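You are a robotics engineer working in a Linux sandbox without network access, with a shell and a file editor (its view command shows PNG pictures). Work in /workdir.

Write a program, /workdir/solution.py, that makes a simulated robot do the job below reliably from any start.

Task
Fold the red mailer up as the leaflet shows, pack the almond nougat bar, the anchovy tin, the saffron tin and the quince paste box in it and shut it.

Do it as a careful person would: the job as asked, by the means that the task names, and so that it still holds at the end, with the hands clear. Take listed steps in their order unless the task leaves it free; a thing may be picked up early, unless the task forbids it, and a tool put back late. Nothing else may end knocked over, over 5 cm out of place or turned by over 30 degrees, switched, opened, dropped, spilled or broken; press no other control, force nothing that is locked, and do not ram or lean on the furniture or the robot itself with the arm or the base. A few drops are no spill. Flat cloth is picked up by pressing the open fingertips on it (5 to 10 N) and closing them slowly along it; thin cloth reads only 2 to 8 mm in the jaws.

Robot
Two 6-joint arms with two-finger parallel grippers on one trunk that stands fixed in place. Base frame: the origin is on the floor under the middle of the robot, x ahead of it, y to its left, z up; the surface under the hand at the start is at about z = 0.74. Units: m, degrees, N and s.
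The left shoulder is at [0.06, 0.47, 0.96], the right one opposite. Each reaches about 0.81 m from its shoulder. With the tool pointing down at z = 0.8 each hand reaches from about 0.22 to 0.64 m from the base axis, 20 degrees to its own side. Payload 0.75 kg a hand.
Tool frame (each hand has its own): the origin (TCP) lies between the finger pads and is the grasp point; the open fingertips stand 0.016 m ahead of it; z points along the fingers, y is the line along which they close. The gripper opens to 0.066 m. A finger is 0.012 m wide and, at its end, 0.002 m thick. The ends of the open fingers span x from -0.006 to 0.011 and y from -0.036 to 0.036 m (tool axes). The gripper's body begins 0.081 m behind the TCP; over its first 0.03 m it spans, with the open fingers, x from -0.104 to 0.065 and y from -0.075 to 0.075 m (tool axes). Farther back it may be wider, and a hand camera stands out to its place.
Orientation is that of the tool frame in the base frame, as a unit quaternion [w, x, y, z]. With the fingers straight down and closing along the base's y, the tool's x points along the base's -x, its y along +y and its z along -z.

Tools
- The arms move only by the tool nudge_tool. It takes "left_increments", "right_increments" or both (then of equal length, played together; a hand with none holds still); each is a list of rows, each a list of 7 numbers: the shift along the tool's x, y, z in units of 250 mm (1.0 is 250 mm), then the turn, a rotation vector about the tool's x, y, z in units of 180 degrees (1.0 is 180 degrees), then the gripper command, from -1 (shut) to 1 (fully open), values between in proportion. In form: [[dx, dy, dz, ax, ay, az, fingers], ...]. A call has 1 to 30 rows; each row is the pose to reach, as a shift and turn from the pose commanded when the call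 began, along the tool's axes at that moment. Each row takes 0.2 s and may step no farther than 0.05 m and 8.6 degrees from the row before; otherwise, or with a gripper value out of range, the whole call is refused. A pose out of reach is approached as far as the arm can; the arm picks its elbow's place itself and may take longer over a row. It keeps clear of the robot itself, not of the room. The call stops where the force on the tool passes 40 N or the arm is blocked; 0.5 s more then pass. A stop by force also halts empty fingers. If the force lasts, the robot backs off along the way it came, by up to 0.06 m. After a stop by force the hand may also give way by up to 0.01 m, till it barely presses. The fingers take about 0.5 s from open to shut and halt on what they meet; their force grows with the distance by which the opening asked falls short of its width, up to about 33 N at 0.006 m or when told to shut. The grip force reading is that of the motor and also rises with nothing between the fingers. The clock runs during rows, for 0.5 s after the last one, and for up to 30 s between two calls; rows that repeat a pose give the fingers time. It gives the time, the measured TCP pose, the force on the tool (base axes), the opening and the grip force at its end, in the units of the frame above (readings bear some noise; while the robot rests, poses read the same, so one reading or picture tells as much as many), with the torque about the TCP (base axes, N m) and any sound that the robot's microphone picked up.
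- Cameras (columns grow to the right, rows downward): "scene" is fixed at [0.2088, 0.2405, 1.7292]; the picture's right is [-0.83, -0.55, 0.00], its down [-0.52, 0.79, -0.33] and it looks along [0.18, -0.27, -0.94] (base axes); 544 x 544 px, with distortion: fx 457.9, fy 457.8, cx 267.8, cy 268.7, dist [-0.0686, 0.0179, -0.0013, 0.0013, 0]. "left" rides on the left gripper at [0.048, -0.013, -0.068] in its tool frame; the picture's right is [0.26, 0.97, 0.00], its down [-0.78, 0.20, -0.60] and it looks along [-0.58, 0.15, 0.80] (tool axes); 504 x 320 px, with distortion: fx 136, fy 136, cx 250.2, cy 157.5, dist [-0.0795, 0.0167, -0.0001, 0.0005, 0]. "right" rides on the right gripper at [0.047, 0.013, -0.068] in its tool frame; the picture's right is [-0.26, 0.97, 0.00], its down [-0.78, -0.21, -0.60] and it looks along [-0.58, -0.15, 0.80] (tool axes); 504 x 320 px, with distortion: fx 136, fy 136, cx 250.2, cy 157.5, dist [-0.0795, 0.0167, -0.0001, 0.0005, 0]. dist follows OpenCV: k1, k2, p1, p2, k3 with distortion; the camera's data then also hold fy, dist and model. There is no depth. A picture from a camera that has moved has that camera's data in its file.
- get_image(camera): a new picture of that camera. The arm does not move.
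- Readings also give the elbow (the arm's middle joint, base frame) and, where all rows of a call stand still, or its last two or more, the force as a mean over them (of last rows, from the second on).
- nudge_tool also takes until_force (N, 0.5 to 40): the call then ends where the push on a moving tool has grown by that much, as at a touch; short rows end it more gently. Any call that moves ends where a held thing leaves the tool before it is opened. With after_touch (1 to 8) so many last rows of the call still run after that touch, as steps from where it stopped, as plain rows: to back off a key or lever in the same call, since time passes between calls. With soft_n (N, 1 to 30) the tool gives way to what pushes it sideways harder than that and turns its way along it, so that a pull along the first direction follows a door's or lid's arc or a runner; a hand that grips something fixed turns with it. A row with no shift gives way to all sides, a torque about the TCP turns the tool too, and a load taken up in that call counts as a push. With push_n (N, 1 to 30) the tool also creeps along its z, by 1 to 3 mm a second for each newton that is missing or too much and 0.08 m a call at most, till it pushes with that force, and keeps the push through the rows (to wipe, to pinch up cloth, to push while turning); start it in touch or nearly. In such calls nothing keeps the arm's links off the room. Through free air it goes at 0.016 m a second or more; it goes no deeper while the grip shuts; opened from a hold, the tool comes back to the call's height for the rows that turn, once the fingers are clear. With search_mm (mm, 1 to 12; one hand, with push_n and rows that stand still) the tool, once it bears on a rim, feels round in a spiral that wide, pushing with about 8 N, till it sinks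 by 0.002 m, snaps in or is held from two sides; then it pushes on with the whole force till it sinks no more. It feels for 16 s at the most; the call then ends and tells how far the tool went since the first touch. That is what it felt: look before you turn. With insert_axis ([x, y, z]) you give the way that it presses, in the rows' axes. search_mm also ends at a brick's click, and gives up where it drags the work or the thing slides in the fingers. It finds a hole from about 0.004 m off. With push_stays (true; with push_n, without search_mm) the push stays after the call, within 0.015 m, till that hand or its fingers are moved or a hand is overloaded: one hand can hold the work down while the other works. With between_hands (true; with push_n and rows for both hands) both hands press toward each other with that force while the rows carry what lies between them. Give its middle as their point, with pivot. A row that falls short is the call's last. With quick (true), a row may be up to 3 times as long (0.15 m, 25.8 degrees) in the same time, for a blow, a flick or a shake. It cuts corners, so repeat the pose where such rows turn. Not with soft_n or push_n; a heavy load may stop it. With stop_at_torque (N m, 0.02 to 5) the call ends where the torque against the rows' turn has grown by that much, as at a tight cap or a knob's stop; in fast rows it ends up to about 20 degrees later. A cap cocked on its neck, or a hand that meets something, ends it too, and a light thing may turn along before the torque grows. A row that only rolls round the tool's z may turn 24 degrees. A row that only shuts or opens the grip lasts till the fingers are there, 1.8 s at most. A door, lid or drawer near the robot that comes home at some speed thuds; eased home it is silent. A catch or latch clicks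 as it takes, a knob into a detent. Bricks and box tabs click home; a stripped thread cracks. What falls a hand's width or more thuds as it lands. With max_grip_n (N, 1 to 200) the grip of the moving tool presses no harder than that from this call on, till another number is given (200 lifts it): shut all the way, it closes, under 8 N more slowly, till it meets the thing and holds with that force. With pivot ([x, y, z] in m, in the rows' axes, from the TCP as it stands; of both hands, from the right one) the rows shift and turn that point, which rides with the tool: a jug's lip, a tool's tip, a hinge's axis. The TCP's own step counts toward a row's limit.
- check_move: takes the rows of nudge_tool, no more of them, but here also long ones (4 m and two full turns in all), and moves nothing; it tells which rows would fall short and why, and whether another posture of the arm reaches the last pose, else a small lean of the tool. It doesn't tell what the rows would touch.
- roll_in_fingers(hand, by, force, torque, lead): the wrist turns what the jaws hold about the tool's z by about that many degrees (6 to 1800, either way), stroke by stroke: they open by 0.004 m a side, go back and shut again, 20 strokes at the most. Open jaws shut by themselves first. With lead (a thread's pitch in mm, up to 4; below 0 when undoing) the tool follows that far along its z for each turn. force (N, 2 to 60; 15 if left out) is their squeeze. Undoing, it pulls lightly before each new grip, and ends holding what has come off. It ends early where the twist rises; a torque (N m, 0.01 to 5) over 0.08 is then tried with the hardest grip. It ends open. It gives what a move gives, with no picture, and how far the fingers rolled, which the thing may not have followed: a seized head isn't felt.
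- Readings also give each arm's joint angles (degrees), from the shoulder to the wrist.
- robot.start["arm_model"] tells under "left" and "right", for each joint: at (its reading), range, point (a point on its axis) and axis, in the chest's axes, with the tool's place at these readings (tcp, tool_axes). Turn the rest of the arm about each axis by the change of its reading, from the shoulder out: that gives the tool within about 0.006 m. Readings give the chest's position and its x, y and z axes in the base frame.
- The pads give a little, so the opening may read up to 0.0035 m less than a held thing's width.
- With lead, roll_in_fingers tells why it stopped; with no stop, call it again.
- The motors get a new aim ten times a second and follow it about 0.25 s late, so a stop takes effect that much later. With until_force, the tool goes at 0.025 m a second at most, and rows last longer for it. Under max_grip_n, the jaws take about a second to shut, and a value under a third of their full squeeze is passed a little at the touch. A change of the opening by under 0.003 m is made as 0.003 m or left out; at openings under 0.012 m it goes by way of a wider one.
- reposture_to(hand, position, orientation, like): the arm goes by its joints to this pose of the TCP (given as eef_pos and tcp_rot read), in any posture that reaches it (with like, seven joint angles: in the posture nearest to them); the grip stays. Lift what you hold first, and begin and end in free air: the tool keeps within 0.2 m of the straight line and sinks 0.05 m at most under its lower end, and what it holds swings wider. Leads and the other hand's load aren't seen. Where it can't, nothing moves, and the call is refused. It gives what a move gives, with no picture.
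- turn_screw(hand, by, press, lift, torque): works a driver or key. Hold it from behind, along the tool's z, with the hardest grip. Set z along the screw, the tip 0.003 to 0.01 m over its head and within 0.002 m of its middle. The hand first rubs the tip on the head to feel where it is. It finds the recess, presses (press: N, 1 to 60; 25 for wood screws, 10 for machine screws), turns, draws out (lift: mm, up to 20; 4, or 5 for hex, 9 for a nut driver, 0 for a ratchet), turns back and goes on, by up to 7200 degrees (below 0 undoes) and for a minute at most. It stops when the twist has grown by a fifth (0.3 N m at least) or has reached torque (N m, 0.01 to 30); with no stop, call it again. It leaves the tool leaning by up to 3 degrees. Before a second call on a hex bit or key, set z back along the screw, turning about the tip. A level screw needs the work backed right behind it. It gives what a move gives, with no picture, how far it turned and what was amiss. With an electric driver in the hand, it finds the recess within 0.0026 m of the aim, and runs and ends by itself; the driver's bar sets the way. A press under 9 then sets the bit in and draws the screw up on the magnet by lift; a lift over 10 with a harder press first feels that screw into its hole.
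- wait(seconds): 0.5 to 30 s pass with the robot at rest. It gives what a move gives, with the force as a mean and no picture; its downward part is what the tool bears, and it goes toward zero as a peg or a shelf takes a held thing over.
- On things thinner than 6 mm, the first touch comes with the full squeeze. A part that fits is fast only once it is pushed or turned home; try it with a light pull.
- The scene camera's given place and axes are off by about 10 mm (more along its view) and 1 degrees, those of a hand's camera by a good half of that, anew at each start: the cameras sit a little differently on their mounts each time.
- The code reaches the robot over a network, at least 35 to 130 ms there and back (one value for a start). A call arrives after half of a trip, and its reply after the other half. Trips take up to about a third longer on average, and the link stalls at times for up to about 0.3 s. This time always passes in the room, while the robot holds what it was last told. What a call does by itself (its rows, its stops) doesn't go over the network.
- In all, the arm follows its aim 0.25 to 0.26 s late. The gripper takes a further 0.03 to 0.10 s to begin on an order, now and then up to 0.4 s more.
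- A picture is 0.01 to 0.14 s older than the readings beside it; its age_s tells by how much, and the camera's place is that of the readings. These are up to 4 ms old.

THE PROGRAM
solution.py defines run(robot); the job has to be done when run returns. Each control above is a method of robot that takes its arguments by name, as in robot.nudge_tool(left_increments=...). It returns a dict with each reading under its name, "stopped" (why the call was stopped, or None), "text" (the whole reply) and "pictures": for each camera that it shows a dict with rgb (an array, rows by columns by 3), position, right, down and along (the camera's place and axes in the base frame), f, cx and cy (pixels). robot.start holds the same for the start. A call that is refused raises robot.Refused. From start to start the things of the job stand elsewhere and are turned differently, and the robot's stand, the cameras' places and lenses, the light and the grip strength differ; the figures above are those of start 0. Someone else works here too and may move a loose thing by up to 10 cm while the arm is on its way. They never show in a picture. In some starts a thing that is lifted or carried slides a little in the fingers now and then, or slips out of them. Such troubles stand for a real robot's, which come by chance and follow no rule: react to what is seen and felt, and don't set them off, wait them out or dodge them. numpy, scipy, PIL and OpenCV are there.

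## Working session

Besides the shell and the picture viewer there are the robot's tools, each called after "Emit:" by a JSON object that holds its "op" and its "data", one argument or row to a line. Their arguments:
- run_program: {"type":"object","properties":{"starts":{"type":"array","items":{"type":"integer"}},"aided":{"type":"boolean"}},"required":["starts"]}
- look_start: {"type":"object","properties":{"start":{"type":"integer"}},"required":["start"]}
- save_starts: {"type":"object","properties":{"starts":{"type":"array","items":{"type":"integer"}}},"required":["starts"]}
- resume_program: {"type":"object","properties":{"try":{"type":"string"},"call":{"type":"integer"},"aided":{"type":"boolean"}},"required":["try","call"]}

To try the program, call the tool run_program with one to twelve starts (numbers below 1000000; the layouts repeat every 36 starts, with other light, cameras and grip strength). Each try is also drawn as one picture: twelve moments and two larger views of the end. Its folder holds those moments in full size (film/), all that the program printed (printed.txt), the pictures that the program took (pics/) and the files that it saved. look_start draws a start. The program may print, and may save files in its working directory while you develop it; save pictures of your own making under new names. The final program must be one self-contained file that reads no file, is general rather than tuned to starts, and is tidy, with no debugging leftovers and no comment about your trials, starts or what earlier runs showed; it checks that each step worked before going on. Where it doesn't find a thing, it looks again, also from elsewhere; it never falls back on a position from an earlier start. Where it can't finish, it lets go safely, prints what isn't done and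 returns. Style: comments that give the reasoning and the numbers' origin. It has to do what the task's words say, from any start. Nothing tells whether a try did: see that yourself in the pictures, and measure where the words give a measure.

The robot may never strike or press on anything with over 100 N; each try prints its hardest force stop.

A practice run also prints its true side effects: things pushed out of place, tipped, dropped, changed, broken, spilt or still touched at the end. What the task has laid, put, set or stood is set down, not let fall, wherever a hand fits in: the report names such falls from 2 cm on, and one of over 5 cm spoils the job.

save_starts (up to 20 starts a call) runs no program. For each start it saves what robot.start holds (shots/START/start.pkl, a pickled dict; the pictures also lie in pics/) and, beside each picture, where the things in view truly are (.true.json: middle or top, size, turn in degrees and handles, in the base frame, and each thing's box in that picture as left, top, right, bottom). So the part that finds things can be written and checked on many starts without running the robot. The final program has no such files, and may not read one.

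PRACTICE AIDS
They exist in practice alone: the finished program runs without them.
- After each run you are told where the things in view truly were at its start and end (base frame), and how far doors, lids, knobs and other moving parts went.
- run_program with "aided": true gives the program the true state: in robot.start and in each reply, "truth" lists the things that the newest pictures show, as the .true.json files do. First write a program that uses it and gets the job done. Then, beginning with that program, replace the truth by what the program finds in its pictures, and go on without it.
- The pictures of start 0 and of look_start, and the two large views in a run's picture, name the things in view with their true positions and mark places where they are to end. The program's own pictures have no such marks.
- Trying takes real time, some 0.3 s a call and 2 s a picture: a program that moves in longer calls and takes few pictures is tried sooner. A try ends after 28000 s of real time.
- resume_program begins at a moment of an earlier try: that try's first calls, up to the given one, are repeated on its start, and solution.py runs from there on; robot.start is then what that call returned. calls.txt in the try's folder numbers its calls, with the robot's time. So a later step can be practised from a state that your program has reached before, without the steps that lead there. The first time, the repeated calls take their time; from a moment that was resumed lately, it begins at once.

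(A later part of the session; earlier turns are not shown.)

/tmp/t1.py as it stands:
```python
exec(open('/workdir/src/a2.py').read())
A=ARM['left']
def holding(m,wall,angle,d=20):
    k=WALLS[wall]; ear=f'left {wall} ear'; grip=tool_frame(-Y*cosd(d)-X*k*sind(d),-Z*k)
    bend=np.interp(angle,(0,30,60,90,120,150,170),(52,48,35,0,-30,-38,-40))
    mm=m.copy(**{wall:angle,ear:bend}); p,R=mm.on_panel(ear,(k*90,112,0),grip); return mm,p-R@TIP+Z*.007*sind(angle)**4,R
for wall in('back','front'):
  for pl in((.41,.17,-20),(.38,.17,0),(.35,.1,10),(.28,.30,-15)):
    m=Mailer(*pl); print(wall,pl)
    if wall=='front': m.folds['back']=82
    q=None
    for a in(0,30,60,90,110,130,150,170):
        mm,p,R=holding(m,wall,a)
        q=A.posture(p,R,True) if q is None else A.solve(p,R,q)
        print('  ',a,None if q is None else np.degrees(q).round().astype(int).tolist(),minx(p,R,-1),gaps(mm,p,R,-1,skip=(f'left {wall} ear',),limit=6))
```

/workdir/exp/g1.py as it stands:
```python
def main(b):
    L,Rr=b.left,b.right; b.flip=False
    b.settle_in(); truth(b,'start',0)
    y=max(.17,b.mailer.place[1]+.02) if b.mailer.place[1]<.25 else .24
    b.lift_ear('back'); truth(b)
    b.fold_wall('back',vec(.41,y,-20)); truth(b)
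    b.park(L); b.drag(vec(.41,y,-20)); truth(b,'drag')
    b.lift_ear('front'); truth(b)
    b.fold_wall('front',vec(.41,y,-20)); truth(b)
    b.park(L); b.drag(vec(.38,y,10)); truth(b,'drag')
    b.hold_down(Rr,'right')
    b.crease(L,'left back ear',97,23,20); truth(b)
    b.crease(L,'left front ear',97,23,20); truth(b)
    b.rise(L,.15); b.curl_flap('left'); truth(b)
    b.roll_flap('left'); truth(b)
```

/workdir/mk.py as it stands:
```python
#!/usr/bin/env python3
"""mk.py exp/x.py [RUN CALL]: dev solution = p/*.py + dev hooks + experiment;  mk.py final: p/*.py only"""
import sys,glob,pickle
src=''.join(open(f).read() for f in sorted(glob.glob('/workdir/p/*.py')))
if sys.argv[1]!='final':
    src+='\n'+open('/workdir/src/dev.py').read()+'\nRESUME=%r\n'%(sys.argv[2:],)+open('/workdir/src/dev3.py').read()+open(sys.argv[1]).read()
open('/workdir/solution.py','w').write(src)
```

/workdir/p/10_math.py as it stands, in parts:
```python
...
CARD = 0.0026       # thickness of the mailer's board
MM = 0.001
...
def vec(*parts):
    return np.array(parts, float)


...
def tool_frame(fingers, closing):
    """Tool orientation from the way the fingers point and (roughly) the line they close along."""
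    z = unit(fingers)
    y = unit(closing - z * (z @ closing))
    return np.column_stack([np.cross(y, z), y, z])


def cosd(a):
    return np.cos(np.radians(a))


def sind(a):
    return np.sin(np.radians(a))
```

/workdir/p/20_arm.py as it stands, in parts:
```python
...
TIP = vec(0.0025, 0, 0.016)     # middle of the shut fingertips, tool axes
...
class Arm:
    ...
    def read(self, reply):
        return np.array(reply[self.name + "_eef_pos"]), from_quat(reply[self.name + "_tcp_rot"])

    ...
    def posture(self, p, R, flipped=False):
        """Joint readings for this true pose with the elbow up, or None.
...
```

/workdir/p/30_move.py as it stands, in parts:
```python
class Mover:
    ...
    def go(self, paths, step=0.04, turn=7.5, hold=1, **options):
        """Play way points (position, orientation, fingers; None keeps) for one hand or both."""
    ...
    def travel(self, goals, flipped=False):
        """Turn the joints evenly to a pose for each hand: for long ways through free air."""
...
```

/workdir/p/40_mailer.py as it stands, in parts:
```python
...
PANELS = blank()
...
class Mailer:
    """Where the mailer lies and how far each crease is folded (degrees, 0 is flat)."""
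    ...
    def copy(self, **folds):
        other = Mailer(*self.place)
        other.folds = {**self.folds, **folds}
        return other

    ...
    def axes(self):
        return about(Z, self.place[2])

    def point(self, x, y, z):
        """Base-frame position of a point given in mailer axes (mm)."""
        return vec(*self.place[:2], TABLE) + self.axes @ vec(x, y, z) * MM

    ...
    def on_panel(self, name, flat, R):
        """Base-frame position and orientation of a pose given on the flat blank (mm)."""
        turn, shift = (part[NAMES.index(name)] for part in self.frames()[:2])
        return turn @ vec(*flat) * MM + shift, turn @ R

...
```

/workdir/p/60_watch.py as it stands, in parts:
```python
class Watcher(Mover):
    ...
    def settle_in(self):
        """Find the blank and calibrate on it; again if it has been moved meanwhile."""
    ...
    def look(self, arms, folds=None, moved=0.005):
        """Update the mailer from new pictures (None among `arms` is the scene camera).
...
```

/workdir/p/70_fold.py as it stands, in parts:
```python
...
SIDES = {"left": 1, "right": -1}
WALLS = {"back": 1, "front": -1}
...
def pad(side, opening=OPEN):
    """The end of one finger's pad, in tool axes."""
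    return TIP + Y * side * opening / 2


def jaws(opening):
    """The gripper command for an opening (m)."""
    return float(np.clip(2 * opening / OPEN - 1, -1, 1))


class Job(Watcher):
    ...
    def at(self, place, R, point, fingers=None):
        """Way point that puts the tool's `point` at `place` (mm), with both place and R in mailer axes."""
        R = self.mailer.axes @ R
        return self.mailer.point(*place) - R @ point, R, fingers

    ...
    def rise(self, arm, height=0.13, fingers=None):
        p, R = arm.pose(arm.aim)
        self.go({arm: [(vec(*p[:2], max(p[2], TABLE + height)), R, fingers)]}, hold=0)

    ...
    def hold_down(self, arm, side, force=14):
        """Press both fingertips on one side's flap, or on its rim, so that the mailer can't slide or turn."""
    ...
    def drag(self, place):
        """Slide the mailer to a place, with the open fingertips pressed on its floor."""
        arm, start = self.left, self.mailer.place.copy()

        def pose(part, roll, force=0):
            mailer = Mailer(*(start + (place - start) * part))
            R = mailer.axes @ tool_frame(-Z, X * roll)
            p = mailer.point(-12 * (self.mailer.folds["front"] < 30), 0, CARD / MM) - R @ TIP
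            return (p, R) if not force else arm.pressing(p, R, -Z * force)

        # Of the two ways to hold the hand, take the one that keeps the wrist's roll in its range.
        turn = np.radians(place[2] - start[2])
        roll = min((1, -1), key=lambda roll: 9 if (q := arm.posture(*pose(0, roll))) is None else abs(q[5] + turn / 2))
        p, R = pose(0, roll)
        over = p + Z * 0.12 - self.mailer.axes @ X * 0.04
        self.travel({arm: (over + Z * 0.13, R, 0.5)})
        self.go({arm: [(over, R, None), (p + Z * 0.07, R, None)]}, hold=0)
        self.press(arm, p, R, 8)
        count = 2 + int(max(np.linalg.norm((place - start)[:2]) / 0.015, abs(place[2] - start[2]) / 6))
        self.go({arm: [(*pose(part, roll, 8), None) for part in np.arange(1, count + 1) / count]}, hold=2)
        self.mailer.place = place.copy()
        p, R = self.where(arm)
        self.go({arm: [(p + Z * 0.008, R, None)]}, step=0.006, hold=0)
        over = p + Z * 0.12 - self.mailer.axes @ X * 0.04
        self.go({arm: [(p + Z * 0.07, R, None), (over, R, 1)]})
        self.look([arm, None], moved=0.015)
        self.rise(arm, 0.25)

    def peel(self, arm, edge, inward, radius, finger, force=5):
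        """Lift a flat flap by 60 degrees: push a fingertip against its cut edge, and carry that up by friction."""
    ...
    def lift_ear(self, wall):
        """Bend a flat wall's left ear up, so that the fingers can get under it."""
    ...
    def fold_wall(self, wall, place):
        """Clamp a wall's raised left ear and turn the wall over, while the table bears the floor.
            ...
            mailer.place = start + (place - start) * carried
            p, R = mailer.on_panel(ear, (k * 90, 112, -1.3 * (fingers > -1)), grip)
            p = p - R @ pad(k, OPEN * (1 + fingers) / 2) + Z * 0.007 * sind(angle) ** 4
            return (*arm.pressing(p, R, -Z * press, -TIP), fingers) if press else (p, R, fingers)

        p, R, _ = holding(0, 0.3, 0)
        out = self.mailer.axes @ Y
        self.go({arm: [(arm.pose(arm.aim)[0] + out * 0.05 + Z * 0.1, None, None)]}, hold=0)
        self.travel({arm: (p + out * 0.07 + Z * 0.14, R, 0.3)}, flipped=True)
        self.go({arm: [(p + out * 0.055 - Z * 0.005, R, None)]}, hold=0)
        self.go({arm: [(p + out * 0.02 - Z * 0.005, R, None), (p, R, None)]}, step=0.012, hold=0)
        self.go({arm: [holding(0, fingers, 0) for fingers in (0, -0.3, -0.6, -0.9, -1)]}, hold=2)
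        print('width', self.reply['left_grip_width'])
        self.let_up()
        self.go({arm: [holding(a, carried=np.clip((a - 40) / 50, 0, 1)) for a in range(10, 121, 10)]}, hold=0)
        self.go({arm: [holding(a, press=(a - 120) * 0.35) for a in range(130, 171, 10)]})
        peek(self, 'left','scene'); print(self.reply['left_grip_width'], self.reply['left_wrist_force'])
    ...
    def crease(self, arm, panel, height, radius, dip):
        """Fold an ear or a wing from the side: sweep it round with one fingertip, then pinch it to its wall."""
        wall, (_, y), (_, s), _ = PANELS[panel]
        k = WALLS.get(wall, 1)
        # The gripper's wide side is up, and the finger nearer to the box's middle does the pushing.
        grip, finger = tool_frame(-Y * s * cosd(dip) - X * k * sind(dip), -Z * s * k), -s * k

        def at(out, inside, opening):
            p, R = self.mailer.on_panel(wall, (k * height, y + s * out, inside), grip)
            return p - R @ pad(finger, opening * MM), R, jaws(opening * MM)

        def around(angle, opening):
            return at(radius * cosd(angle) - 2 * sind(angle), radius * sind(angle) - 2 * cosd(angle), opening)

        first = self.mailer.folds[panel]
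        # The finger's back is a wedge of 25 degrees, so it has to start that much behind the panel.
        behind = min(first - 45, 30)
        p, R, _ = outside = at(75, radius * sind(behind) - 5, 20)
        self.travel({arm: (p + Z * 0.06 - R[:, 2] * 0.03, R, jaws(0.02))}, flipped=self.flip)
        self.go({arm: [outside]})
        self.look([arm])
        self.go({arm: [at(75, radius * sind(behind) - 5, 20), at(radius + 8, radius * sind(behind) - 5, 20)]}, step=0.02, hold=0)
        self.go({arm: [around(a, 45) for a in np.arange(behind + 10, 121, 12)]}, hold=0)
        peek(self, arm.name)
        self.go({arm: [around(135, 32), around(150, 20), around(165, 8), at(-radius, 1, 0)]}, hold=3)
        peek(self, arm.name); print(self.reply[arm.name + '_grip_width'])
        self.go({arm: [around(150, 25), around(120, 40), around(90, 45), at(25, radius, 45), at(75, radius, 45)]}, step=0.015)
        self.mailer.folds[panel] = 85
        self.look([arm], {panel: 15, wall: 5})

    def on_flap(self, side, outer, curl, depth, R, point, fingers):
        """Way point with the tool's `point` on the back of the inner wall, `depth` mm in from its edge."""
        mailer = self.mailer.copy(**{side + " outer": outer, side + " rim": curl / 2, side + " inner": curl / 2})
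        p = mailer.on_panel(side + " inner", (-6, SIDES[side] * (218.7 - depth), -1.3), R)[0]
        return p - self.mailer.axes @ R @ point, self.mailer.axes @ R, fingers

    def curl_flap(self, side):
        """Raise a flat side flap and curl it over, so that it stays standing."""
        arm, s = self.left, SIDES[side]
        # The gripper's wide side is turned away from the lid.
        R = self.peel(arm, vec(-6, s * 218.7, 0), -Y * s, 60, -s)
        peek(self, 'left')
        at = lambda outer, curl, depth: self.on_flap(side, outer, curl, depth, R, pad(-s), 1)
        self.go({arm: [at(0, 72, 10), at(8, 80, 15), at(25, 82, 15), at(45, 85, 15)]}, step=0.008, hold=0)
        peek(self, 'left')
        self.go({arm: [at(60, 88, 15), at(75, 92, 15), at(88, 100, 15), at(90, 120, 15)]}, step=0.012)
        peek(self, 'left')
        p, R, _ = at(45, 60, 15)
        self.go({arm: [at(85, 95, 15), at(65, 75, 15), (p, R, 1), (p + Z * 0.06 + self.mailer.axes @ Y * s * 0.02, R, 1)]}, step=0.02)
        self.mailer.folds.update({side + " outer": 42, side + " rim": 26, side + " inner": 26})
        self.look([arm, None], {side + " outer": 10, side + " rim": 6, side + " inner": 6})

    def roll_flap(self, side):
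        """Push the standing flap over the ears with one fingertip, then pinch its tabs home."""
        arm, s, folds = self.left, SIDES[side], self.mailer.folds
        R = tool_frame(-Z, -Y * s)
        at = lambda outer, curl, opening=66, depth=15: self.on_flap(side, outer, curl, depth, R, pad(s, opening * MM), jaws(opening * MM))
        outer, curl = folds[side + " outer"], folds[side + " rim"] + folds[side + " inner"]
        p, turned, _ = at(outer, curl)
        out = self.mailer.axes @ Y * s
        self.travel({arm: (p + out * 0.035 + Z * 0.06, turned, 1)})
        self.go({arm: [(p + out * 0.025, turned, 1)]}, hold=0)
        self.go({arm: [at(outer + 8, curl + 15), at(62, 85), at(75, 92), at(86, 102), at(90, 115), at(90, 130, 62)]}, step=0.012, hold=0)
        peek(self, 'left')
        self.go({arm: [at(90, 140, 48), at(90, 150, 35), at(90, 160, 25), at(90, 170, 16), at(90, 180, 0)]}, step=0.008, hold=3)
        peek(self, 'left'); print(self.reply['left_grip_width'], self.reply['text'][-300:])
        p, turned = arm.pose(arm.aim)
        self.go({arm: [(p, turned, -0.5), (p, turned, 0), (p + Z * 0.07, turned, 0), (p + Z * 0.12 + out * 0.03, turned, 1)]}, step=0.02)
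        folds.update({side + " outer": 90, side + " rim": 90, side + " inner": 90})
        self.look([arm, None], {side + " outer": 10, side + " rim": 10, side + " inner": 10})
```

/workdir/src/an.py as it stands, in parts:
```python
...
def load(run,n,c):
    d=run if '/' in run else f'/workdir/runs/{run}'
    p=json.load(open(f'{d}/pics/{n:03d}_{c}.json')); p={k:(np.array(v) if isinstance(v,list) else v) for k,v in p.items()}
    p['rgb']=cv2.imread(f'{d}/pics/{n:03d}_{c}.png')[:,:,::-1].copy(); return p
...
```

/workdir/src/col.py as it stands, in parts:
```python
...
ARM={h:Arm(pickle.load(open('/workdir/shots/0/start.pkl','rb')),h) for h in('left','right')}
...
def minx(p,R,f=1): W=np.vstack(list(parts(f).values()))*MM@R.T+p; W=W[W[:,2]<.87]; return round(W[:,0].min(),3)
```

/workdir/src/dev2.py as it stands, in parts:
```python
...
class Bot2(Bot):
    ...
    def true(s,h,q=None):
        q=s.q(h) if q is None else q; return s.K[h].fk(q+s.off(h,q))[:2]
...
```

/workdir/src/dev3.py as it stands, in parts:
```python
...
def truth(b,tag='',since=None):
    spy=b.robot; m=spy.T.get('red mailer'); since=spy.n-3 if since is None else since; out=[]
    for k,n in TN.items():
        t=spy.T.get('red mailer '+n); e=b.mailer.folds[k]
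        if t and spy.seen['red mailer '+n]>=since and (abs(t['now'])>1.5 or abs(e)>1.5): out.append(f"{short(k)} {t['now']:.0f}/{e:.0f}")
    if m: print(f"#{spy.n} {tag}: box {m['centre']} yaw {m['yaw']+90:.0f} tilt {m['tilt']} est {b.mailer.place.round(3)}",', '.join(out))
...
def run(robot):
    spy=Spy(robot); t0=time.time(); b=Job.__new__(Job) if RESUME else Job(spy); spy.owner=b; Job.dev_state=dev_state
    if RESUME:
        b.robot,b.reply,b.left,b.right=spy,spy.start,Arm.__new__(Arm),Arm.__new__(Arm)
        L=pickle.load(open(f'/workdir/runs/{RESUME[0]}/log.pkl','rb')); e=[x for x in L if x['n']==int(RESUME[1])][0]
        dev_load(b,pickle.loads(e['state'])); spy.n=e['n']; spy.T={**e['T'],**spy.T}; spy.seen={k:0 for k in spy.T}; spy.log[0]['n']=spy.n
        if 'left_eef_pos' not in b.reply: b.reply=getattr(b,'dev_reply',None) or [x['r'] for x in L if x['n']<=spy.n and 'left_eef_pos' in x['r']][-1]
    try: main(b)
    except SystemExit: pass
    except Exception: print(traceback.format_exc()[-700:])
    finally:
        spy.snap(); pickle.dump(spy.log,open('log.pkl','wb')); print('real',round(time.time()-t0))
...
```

```bash
cd /workdir && sed -i "s/b.fold_wall('back',vec(.41,y,-20))/b.fold_wall('back',vec(.37,y,0))/" exp/g1.py && sed -i 's/print(traceback.format_exc()\[-700:\])/print("FAIL",[(f.name,f.lineno) for f in traceback.extract_tb(sys.exc_info()[2]) if f.name!="g"][1:],repr(sys.exc_info()[1])[:200])/' src/dev3.py && python3 mk.py exp/g1.py && time python3 dry.py -g 0
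```

```text
  ['fold_wall:882'] *left [2, 17, 103, -139, -78, 169] 
  ['fold_wall:884'] left [11, 38, 101, -130, -60, 160] f+/LBE:-4
  ['fold_wall:885'] left [9, 39, 103, -130, -59, 157] f+/LBE:4
width 0.002
  ['fold_wall:889'] left [8, 32, 134, -80, -41, -73] f-/LBE:-6 f+/LBE:-10
0.002 [-1.3, 0.4, 0.1]
  ['fold_wall:891'] left [0, 44, 106, -113, -74, 10] f+/LBE:4 f-/LBE:0
  ['park:612'] *left [12, -21, 122, 0, 78, 0] 
  ['drag:814'] left [41, 38, 95, 0, 47, -69] rail/lid:-35 f+/back:-21 f+/lid:-21 wrist/lid:-1
  ['fold_wall:882'] *left [-5, 0, 129, -128, -58, -50] 
  ['fold_wall:884'] left [9, 22, 138, -92, -39, -85] f-/LFE:-5
  ['fold_wall:885'] left [5, 26, 136, -93, -41, -89] f-/LFE:3
width 0.002
  ['fold_wall:889'] left [8, 49, 90, -139, -75, 131] d405/LW:3
0.002 [-1.3, 0.4, 0.1]
  ['fold_wall:891'] left [-2, 41, 114, -110, -71, 46] d405/LW:4
  ['park:612'] *left [12, -21, 122, 0, 78, 0] 
  ['drag:812', 'press:768'] left [41, 37, 92, 0, 50, -69] rail/lid:-1
  ['drag:812', 'press:769'] left [41, 40, 92, 0, 49, -69] rail/lid:-3
  ['drag:814'] left [44, 35, 98, 0, 46, -36] rail/lid:2 f-/front:-15
  ['drag:817'] left [44, 32, 98, 0, 47, -36] rail/lid:2
  ['crease:917'] left [-18, 34, 113, 71, 79, -138] rail/tuck:-20 f+/LW:-6
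  ['crease:921'] left [1, 43, 117, 90, 69, -148] f-/LBE:-7
  ['crease:923'] left [3, 43, 117, 92, 69, -148] f+/LBE:-3 d405/LW:0 f+/back:0 f+/lid:0 f+/LW:-1 f-/back:-3 f-/lid:-3 f-/LBE:-3 f-/LW:-3
0.002
  ['crease:925'] left [-14, 42, 118, 77, 74, -151] d405/LW:4
  ['crease:917'] left [-27, 23, 155, 76, 71, 131] minx:0.153
  ['crease:917'] left [-28, 20, 160, 76, 70, 168] minx:0.148
  ['crease:918'] left [-18, 45, 155, 93, 70, 148] minx:0.15 cube/table:-1
  ['crease:920'] left [-1, 44, 154, 108, 76, 150] cube/table:-1 minx:0.152 f+/LFE:0
  ['crease:921'] left [10, 39, 148, 116, 74, 161] f+/LFE:-7 cube/table:-1 minx:0.153
  ['crease:923'] left [13, 40, 148, 118, 74, 162] f-/LFE:-11 minx:0.2 f-/front:-7 f+/front:-2 f+/LFE:-2
0.002
  ['crease:925'] left [-17, 40, 150, 91, 70, 158] minx:0.185
FAIL [('main', 1055), ('rise', 764), ('go', 231)] Failed("the left hand can't reach [0.283 0.34  0.856]")
real 9
start 0 sim time 201
real	0m9.850s
user	0m9.979s
sys	0m0.072s
```

```bash
cd /workdir && cat > /tmp/t2.py <<'E'
exec(open('/workdir/src/a2.py').read())
A=ARM['left']
def poses(m,panel,height=97,radius=23,dip=20):
    wall,(_,y),(_,s),_=PANELS[panel]; k=WALLS.get(wall,1)
    grip,finger=tool_frame(-Y*s*cosd(dip)-X*k*sind(dip),-Z*s*k),-s*k
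    out=[]
    for o,i,op in((75,-20,20),(0,radius,45),(-radius,1,0)):
        p,R=m.on_panel(wall,(k*height,y+s*o,i),grip); out.append((p-R@pad(finger,op*MM),R,jaws(op*MM)))
    return out
for y in(.08,.17,.26):
  for base,side in((0,'left'),(180,'right')):
    print('y',y,side)
    for yaw in(-30,-20,-10,0,10):
        row=''
        for x in(.34,.36,.38,.40,.42,.44):
            m=Mailer(x,y,base+yaw).copy(front=82,back=82); j2=0; mx=9; j3=0
            for w in('front','back'):
                for p,R,f in poses(m,f'{side} {w} ear'):
                    q=A.posture(p,R,True); j2=max(j2,99 if q is None else np.degrees(q[1])); mx=min(mx,minx(p,R,f))
            row+=f'  {x}: {j2:.0f} {mx:.3f}'
        print('  ',yaw,row)
E
python3 /tmp/t2.py
```

```text
y 0.08 left
   -30   0.34: 99 0.287  0.36: 99 0.307  0.38: 99 0.327  0.4: 99 0.347  0.42: 99 0.367  0.44: 99 0.387
   -20   0.34: 61 0.253  0.36: 64 0.273  0.38: 68 0.293  0.4: 99 0.313  0.42: 99 0.333  0.44: 99 0.353
   -10   0.34: 53 0.208  0.36: 55 0.228  0.38: 58 0.248  0.4: 61 0.268  0.42: 64 0.288  0.44: 68 0.308
   0   0.34: 47 0.162  0.36: 48 0.182  0.38: 50 0.202  0.4: 52 0.222  0.42: 55 0.242  0.44: 57 0.262
   10   0.34: 49 0.118  0.36: 46 0.138  0.38: 45 0.158  0.4: 46 0.178  0.42: 48 0.198  0.44: 50 0.218
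y 0.08 right
   -30   0.34: 99 0.287  0.36: 99 0.307  0.38: 99 0.327  0.4: 99 0.347  0.42: 99 0.367  0.44: 99 0.387
   -20   0.34: 61 0.253  0.36: 64 0.273  0.38: 68 0.293  0.4: 99 0.313  0.42: 99 0.333  0.44: 99 0.353
   -10   0.34: 53 0.208  0.36: 55 0.228  0.38: 58 0.248  0.4: 61 0.268  0.42: 64 0.288  0.44: 68 0.308
   0   0.34: 47 0.162  0.36: 48 0.182  0.38: 50 0.202  0.4: 52 0.222  0.42: 55 0.242  0.44: 57 0.262
   10   0.34: 49 0.118  0.36: 46 0.138  0.38: 45 0.158  0.4: 46 0.178  0.42: 48 0.198  0.44: 50 0.218
y 0.17 left
   -30   0.34: 99 0.287  0.36: 99 0.307  0.38: 99 0.327  0.4: 99 0.347  0.42: 99 0.367  0.44: 99 0.387
   -20   0.34: 60 0.253  0.36: 63 0.273  0.38: 67 0.293  0.4: 99 0.313  0.42: 99 0.333  0.44: 99 0.353
   -10   0.34: 53 0.208  0.36: 55 0.228  0.38: 58 0.248  0.4: 61 0.268  0.42: 64 0.288  0.44: 68 0.308
   0   0.34: 47 0.162  0.36: 49 0.182  0.38: 51 0.202  0.4: 53 0.222  0.42: 55 0.242  0.44: 58 0.262
   10   0.34: 48 0.118  0.36: 46 0.138  0.38: 45 0.158  0.4: 47 0.178  0.42: 49 0.198  0.44: 50 0.218
y 0.17 right
   -30   0.34: 99 0.287  0.36: 99 0.307  0.38: 99 0.327  0.4: 99 0.347  0.42: 99 0.367  0.44: 99 0.387
   -20   0.34: 60 0.253  0.36: 63 0.273  0.38: 67 0.293  0.4: 99 0.313  0.42: 99 0.333  0.44: 99 0.353
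   -10   0.34: 53 0.208  0.36: 55 0.228  0.38: 58 0.248  0.4: 61 0.268  0.42: 64 0.288  0.44: 68 0.308
   0   0.34: 47 0.162  0.36: 49 0.182  0.38: 51 0.202  0.4: 53 0.222  0.42: 55 0.242  0.44: 58 0.262
   10   0.34: 48 0.118  0.36: 46 0.138  0.38: 45 0.158  0.4: 47 0.178  0.42: 49 0.198  0.44: 50 0.218
y 0.26 left
   -30   0.34: 99 0.287  0.36: 99 0.307  0.38: 99 0.327  0.4: 99 0.347  0.42: 99 0.367  0.44: 99 0.387
   -20   0.34: 62 0.253  0.36: 65 0.273  0.38: 99 0.293  0.4: 99 0.313  0.42: 99 0.333  0.44: 99 0.353
   -10   0.34: 55 0.208  0.36: 57 0.228  0.38: 60 0.248  0.4: 63 0.268  0.42: 67 0.288  0.44: 99 0.308
   0   0.34: 49 0.162  0.36: 51 0.182  0.38: 53 0.202  0.4: 56 0.222  0.42: 58 0.242  0.44: 61 0.262
   10   0.34: 45 0.118  0.36: 46 0.138  0.38: 48 0.158  0.4: 49 0.178  0.42: 51 0.198  0.44: 53 0.218
y 0.26 right
   -30   0.34: 99 0.287  0.36: 99 0.307  0.38: 99 0.327  0.4: 99 0.347  0.42: 99 0.367  0.44: 99 0.387
   -20   0.34: 62 0.253  0.36: 65 0.273  0.38: 99 0.293  0.4: 99 0.313  0.42: 99 0.333  0.44: 99 0.353
   -10   0.34: 55 0.208  0.36: 57 0.228  0.38: 60 0.248  0.4: 63 0.268  0.42: 67 0.288  0.44: 99 0.308
   0   0.34: 49 0.162  0.36: 51 0.182  0.38: 53 0.202  0.4: 56 0.222  0.42: 58 0.242  0.44: 61 0.262
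   10   0.34: 45 0.118  0.36: 46 0.138  0.38: 48 0.158  0.4: 49 0.178  0.42: 51 0.198  0.44: 53 0.218
```

```bash
cd /workdir && python3 - <<'E'
s=open('p/70_fold.py').read()
s=s.replace("flipped=self.flip)","flipped=True)")
s=s.replace('''        self.look([arm, None], moved=0.015)
        self.rise(arm, 0.25)
''','''        self.look([arm, None], moved=0.015)
        self.go({arm: [(vec(over[0], over[1] + 0.2, over[2] + 0.03), R, None)]}, hold=0)
''')
s=s.replace('''        self.travel({arm: (over + Z * 0.13, R, 0.5)})
''','''        self.travel({arm: (over + vec(0, 0.24, 0.05), R, 0.5)})
''')
open('p/70_fold.py','w').write(s)
E
cat >> src/dev3.py <<'E'
def tray_y(b):
    t=b.robot.T['black treats tray']; a=t['yaw']
    return t['centre'][1]+abs(sind(a))*t['size'][0]/2+abs(cosd(a))*t['size'][1]/2
E
cat > exp/g1.py <<'E'
def main(b):
    L,Rr=b.left,b.right
    b.settle_in(); truth(b,'start',0)
    y=max(.17,tray_y(b)+.235)
    b.lift_ear('back'); truth(b)
    b.fold_wall('back',vec(.37,y,0)); truth(b)
    b.drag(vec(.41,y,-20)); truth(b,'drag')
    b.lift_ear('front'); truth(b)
    b.fold_wall('front',b.mailer.place.copy()); truth(b)
    b.drag(vec(.43,y,10)); truth(b,'drag')
    b.hold_down(Rr,'right')
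    b.crease(L,'left back ear',99,23,20); truth(b)
    b.crease(L,'left front ear',99,23,20); truth(b)
    b.curl_flap('left'); truth(b)
    b.roll_flap('left'); truth(b)
E
python3 mk.py exp/g1.py && time python3 dry.py -g 0 | grep -v '^width\|^0.002'; python3 dry.py 5 13 | grep -v '^width\|^0.002'
```

```text
  ['fold_wall:882'] *left [2, 17, 103, -139, -78, 169] 
  ['fold_wall:884'] left [11, 38, 101, -130, -60, 160] f+/LBE:-4
  ['fold_wall:885'] left [9, 39, 103, -130, -59, 157] f+/LBE:4
  ['fold_wall:889'] left [8, 32, 134, -80, -41, -73] f-/LBE:-6 f+/LBE:-10
  ['fold_wall:891'] left [0, 44, 106, -113, -74, 10] f+/LBE:4 f-/LBE:0
  ['drag:810'] *left [14, -12, 128, 0, 63, -76] 
  ['drag:814'] left [41, 38, 95, 0, 47, -69] rail/lid:-35 f+/back:-21 f+/lid:-21 wrist/lid:-1
  ['fold_wall:882'] *left [-5, 0, 129, -128, -58, -50] 
  ['fold_wall:884'] left [9, 22, 138, -92, -39, -85] f-/LFE:-5
  ['fold_wall:885'] left [5, 26, 136, -93, -41, -89] f-/LFE:3
  ['fold_wall:889'] left [8, 49, 90, -139, -75, 131] d405/LW:3
  ['fold_wall:891'] left [-2, 41, 114, -110, -71, 46] d405/LW:4
  ['drag:810'] *left [9, -3, 118, 0, 63, -101] 
  ['drag:812', 'press:768'] left [41, 37, 92, 0, 50, -69] rail/lid:-1
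  ['drag:812', 'press:769'] left [41, 40, 92, 0, 49, -69] rail/lid:-3
  ['drag:814'] left [39, 42, 87, 0, 52, -40] rail/lid:-25 f+/back:-12 f+/lid:-12 d405/lid:-21 d405/RW:3
  ['drag:817'] left [39, 39, 86, 0, 53, -40] rail/lid:-6
  ['drag:819'] left [43, 24, 90, 0, 65, -36] rail/lid:0 rail/tuck:4
  ['crease:917'] *left [-15, 39, 101, -109, -81, 50] 
  ['crease:921'] left [1, 47, 105, -93, -69, 40] f-/LBE:-2
  ['crease:923'] left [3, 46, 105, -92, -69, 41] f+/LBE:-3 d405/LW:1 f+/back:0 f+/lid:0 f+/LW:-1 f-/back:-4 f-/LBE:-4 f-/lid:-3 f-/LW:-3
  ['crease:917'] left [-22, 20, 152, -100, -72, -3] minx:0.199
  ['crease:918'] left [-13, 41, 147, -87, -71, -19] minx:0.2 cube/table:2
  ['crease:920'] left [-1, 40, 146, -75, -72, -18] cube/table:2 minx:0.203 f+/LFE:0
  ['crease:921'] left [8, 38, 139, -69, -70, -9] f+/LFE:-5 cube/table:1 minx:0.204
  ['crease:923'] left [10, 38, 139, -67, -70, -8] f-/LFE:-12 f-/front:-8 f+/front:0 f+/LFE:0
  ['crease:925'] left [-13, 38, 141, -89, -71, -11] f-/LFE:4
FAIL [('main', 1058), ('curl_flap', 939), ('peel', 828), ('travel', 245)] Failed("the left hand can't reach [0.38  0.407 0.905]")
real 8
start 0 sim time 187
FAIL [('main', 1050), ('fold_wall', 882), ('travel', 245)] Failed("the left hand can't reach [0.411 0.244 0.918]")
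real 0
start 5 sim time 34
FAIL [('main', 1058), ('curl_flap', 939), ('peel', 850), ('<lambda>', 843), ('pressing', 167)] Failed("the left hand can't reach [0.393 0.373 0.816]")
real 1
start 13 sim time 198
real	0m8.679s
user	0m8.791s
sys	0m0.084s
```

```bash
cd /workdir && cat > /tmp/t3.py <<'E'
exec(open('/tmp/t1.py').read().split('for wall in')[0])
A.limits[5]=np.radians([-260,260])
for n in range(36):
    T={}
    for c in('scene','left','right'):
        for t in json.load(open(f'/workdir/shots/{n}/pics/000_{c}.true.json'))['things']: T[t['name']]=t
    t=T['red mailer']; m=Mailer(*t['centre'][:2],t['yaw']+90); tr=T['black treats tray']; a=tr['yaw']
    ty=tr['centre'][1]+abs(sind(a))*tr['size'][0]/2+abs(cosd(a))*tr['size'][1]/2
    mm,p,R=holding(m,'back',0); out=m.axes@Y
    qq=[A.posture(pp,R,True) for pp in(p,p+out*.055,p+out*.07+Z*.14)]
    print(n,m.place.round(2),'tray',np.round(tr['centre'][:2],2),int(a),round(ty,2),[None if q is None else np.degrees(q).round().astype(int)[[1,3,5]].tolist() for q in qq])
E
python3 /tmp/t3.py
```

```text
0 [ 0.35  0.15 10.  ] tray [ 0.42 -0.26] 67 -0.12 [[40, -130, 157], [38, -133, 152], [19, -140, 166]]
1 [  0.35   0.2  -10.  ] tray [ 0.49 -0.23] 73 -0.09 [[50, -144, 155], [51, -148, 152], [37, -149, 160]]
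2 [ 0.3   0.18 -8.  ] tray [ 0.38 -0.24] 47 -0.07 [[43, -140, 153], [43, -144, 149], [27, -147, 158]]
3 [ 0.29  0.05 10.  ] tray [ 0.5 -0.3] 161 -0.13 [[37, -119, 159], [34, -121, 152], [12, -133, 172]]
4 [0.3  0.18 8.  ] tray [ 0.46 -0.2 ] 131 -0.03 [[35, -130, 149], [34, -135, 144], [13, -142, 159]]
5 [ 0.34  0.06 10.  ] tray [ 0.49 -0.29] 75 -0.16 [[42, -125, 165], [39, -127, 158], [20, -135, 174]]
6 [ 0.29  0.25 10.  ] tray [ 0.34 -0.13] 23 0.04 [[33, -136, 143], [33, -142, 139], [12, -148, 152]]
7 [ 0.25  0.15 -1.  ] tray [ 0.32 -0.21] 91 -0.12 [[35, -131, 149], [34, -136, 144], [14, -143, 159]]
8 [ 0.31  0.22 -2.  ] tray [ 0.49 -0.2 ] -58 -0.05 [[41, -141, 150], [41, -145, 146], [24, -148, 156]]
9 [  0.35   0.16 -12.  ] tray [ 0.48 -0.19] 92 -0.09 [[53, -143, 159], [53, -146, 155], [39, -147, 163]]
10 [0.34 0.23 5.  ] tray [ 0.47 -0.14] -60 0.02 [[41, -139, 151], [40, -143, 147], [23, -147, 158]]
11 [0.3  0.16 7.  ] tray [ 0.36 -0.27] 117 -0.12 [[36, -130, 151], [34, -134, 146], [14, -142, 161]]
12 [0.25 0.15 2.  ] tray [ 0.34 -0.24] -122 -0.09 [[34, -128, 148], [33, -133, 143], [11, -142, 159]]
13 [0.41 0.24 8.  ] tray [ 0.49 -0.2 ] 155 -0.02 [[47, -140, 158], [47, -143, 153], [31, -146, 163]]
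14 [  0.29   0.16 -12.  ] tray [ 0.4  -0.28] -170 -0.12 [[44, -141, 153], [44, -145, 150], [28, -147, 159]]Traceback (most recent call last):
  File "/tmp/t3.py", line 7, in <module>
    t=T['red mailer']; m=Mailer(*t['centre'][:2],t['yaw']+90); tr=T['black treats tray']; a=tr['yaw']
                                                                  ~^^^^^^^^^^^^^^^^^^^^^
KeyError: 'black treats tray'
```

```bash
cd /workdir && python3 - <<'E'
s=open('p/70_fold.py').read()
s=s.replace("self.travel({arm: (p + out * 0.07 + Z * 0.14, R, 0.3)}, flipped=True)","self.travel({arm: (p + out * 0.09 + Z * 0.13, holding(15, 0.3, 0)[1], 0.3)}, flipped=True)")
s=s.replace("p = mailer.point(-12 * (self.mailer.folds[\"front\"] < 30), 0, CARD / MM) - R @ TIP","p = mailer.point(-20, 0, CARD / MM) - R @ TIP")
s=s.replace("self.travel({arm: (over + vec(0, 0.24, 0.05), R, 0.5)})","self.travel({arm: (over + vec(0, 0.24, 0.05), R, -0.15)})")
s=s.replace("(-6, SIDES[side] * (218.7 - depth), -1.3)","(-31, SIDES[side] * (218.7 - depth), -1.3)")
s=s.replace('''        # The gripper's wide side is turned away from the lid.
        R = self.peel(arm, vec(-6, s * 218.7, 0), -Y * s, 60, -s)''','''        R = self.peel(arm, vec(-31, s * 222.8, 0), -Y * s, 64, 1)''')
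s=s.replace("R, pad(-s), 1)\n        self.go({arm: [at(0, 72","R, pad(1), 1)\n        self.go({arm: [at(0, 72")
s=s.replace("R = tool_frame(-Z, -Y * s)","R = tool_frame(-Z + X * 0.1, Y * s)").replace("pad(s, opening * MM), jaws","pad(-1, opening * MM), jaws")
open('p/70_fold.py','w').write(s)
E
sed -i "s/vec(.43,y,10)/vec(.405,y,-7)/" exp/g1.py
python3 mk.py exp/g1.py && time python3 dry.py -g 0 | grep -v '^width\|^0.002' | sed -n '6,$p'; python3 dry.py 5 13 6 | grep -v '^width\|^0.002'
```

```text
  ['drag:810'] *left [14, -13, 130, 0, 63, -76] 
  ['drag:814'] left [42, 37, 97, 0, 46, -68] rail/lid:-28 f+/back:-4 f+/lid:-4
  ['fold_wall:882'] *left [-6, 7, 119, -139, -68, -35] 
  ['fold_wall:884'] left [9, 22, 138, -92, -39, -85] f-/LFE:-5
  ['fold_wall:885'] left [5, 26, 136, -93, -41, -89] f-/LFE:3
  ['fold_wall:889'] left [8, 49, 90, -139, -75, 131] d405/LW:3
  ['fold_wall:891'] left [-2, 41, 114, -110, -71, 46] d405/LW:4
  ['drag:810'] *left [8, -7, 122, 0, 63, -102] 
  ['drag:812', 'press:769'] left [42, 37, 98, 0, 46, -68] f-/front:2
  ['drag:814'] left [43, 36, 98, 0, 46, -54] f-/front:-2
  ['crease:917'] *left [-9, 50, 75, -117, -93, 60] 
  ['crease:921'] left [4, 52, 88, -108, -79, 49] f-/LBE:-2
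  ['crease:923'] left [5, 52, 89, -107, -78, 49] f+/back:1 f+/lid:1 f+/LBE:-3 f+/LW:0 f-/back:-4 f-/lid:-3 f-/LBE:-3 f-/LW:-3 d405/LW:1
  ['crease:918'] left [-16, 41, 129, -113, -74, -2] cube/table:2
  ['crease:920'] left [-8, 39, 133, -104, -72, -4] cube/table:2 f+/LFE:2
  ['crease:921'] left [2, 39, 128, -96, -71, 1] f+/LFE:-8 cube/table:4
  ['crease:923'] left [4, 39, 128, -94, -71, 2] f-/front:-7 f-/LFE:-14 f+/front:4 f+/LFE:4
  ['crease:925'] left [-14, 41, 123, -112, -76, 5] f-/LFE:2
  ['curl_flap:938', 'peel:828'] *left [-2, 7, 113, 20, 63, -18] 
  ['curl_flap:946'] left [18, 6, 111, 21, 59, 1] d405/lid:4
  ['roll_flap:960'] left [33, 22, 116, -4, 37, 29] f-/LI:-2 f+/LI:-13
  ['roll_flap:962'] left [34, 24, 116, -5, 34, 31] f+/LI:2 f+/LFE:-11
  ['roll_flap:965'] left [29, 6, 113, -3, 54, 24] f+/LFE:-5
real 10
start 0 sim time 225
real 1
start 5 sim time 228
real 1
start 13 sim time 223
FAIL [('main', 1055), ('crease', 917), ('travel', 245)] Failed("the left hand can't reach [0.531 0.47  0.853]")
real 1
start 6 sim time 158
real	0m10.545s
user	0m10.659s
sys	0m0.081s
```

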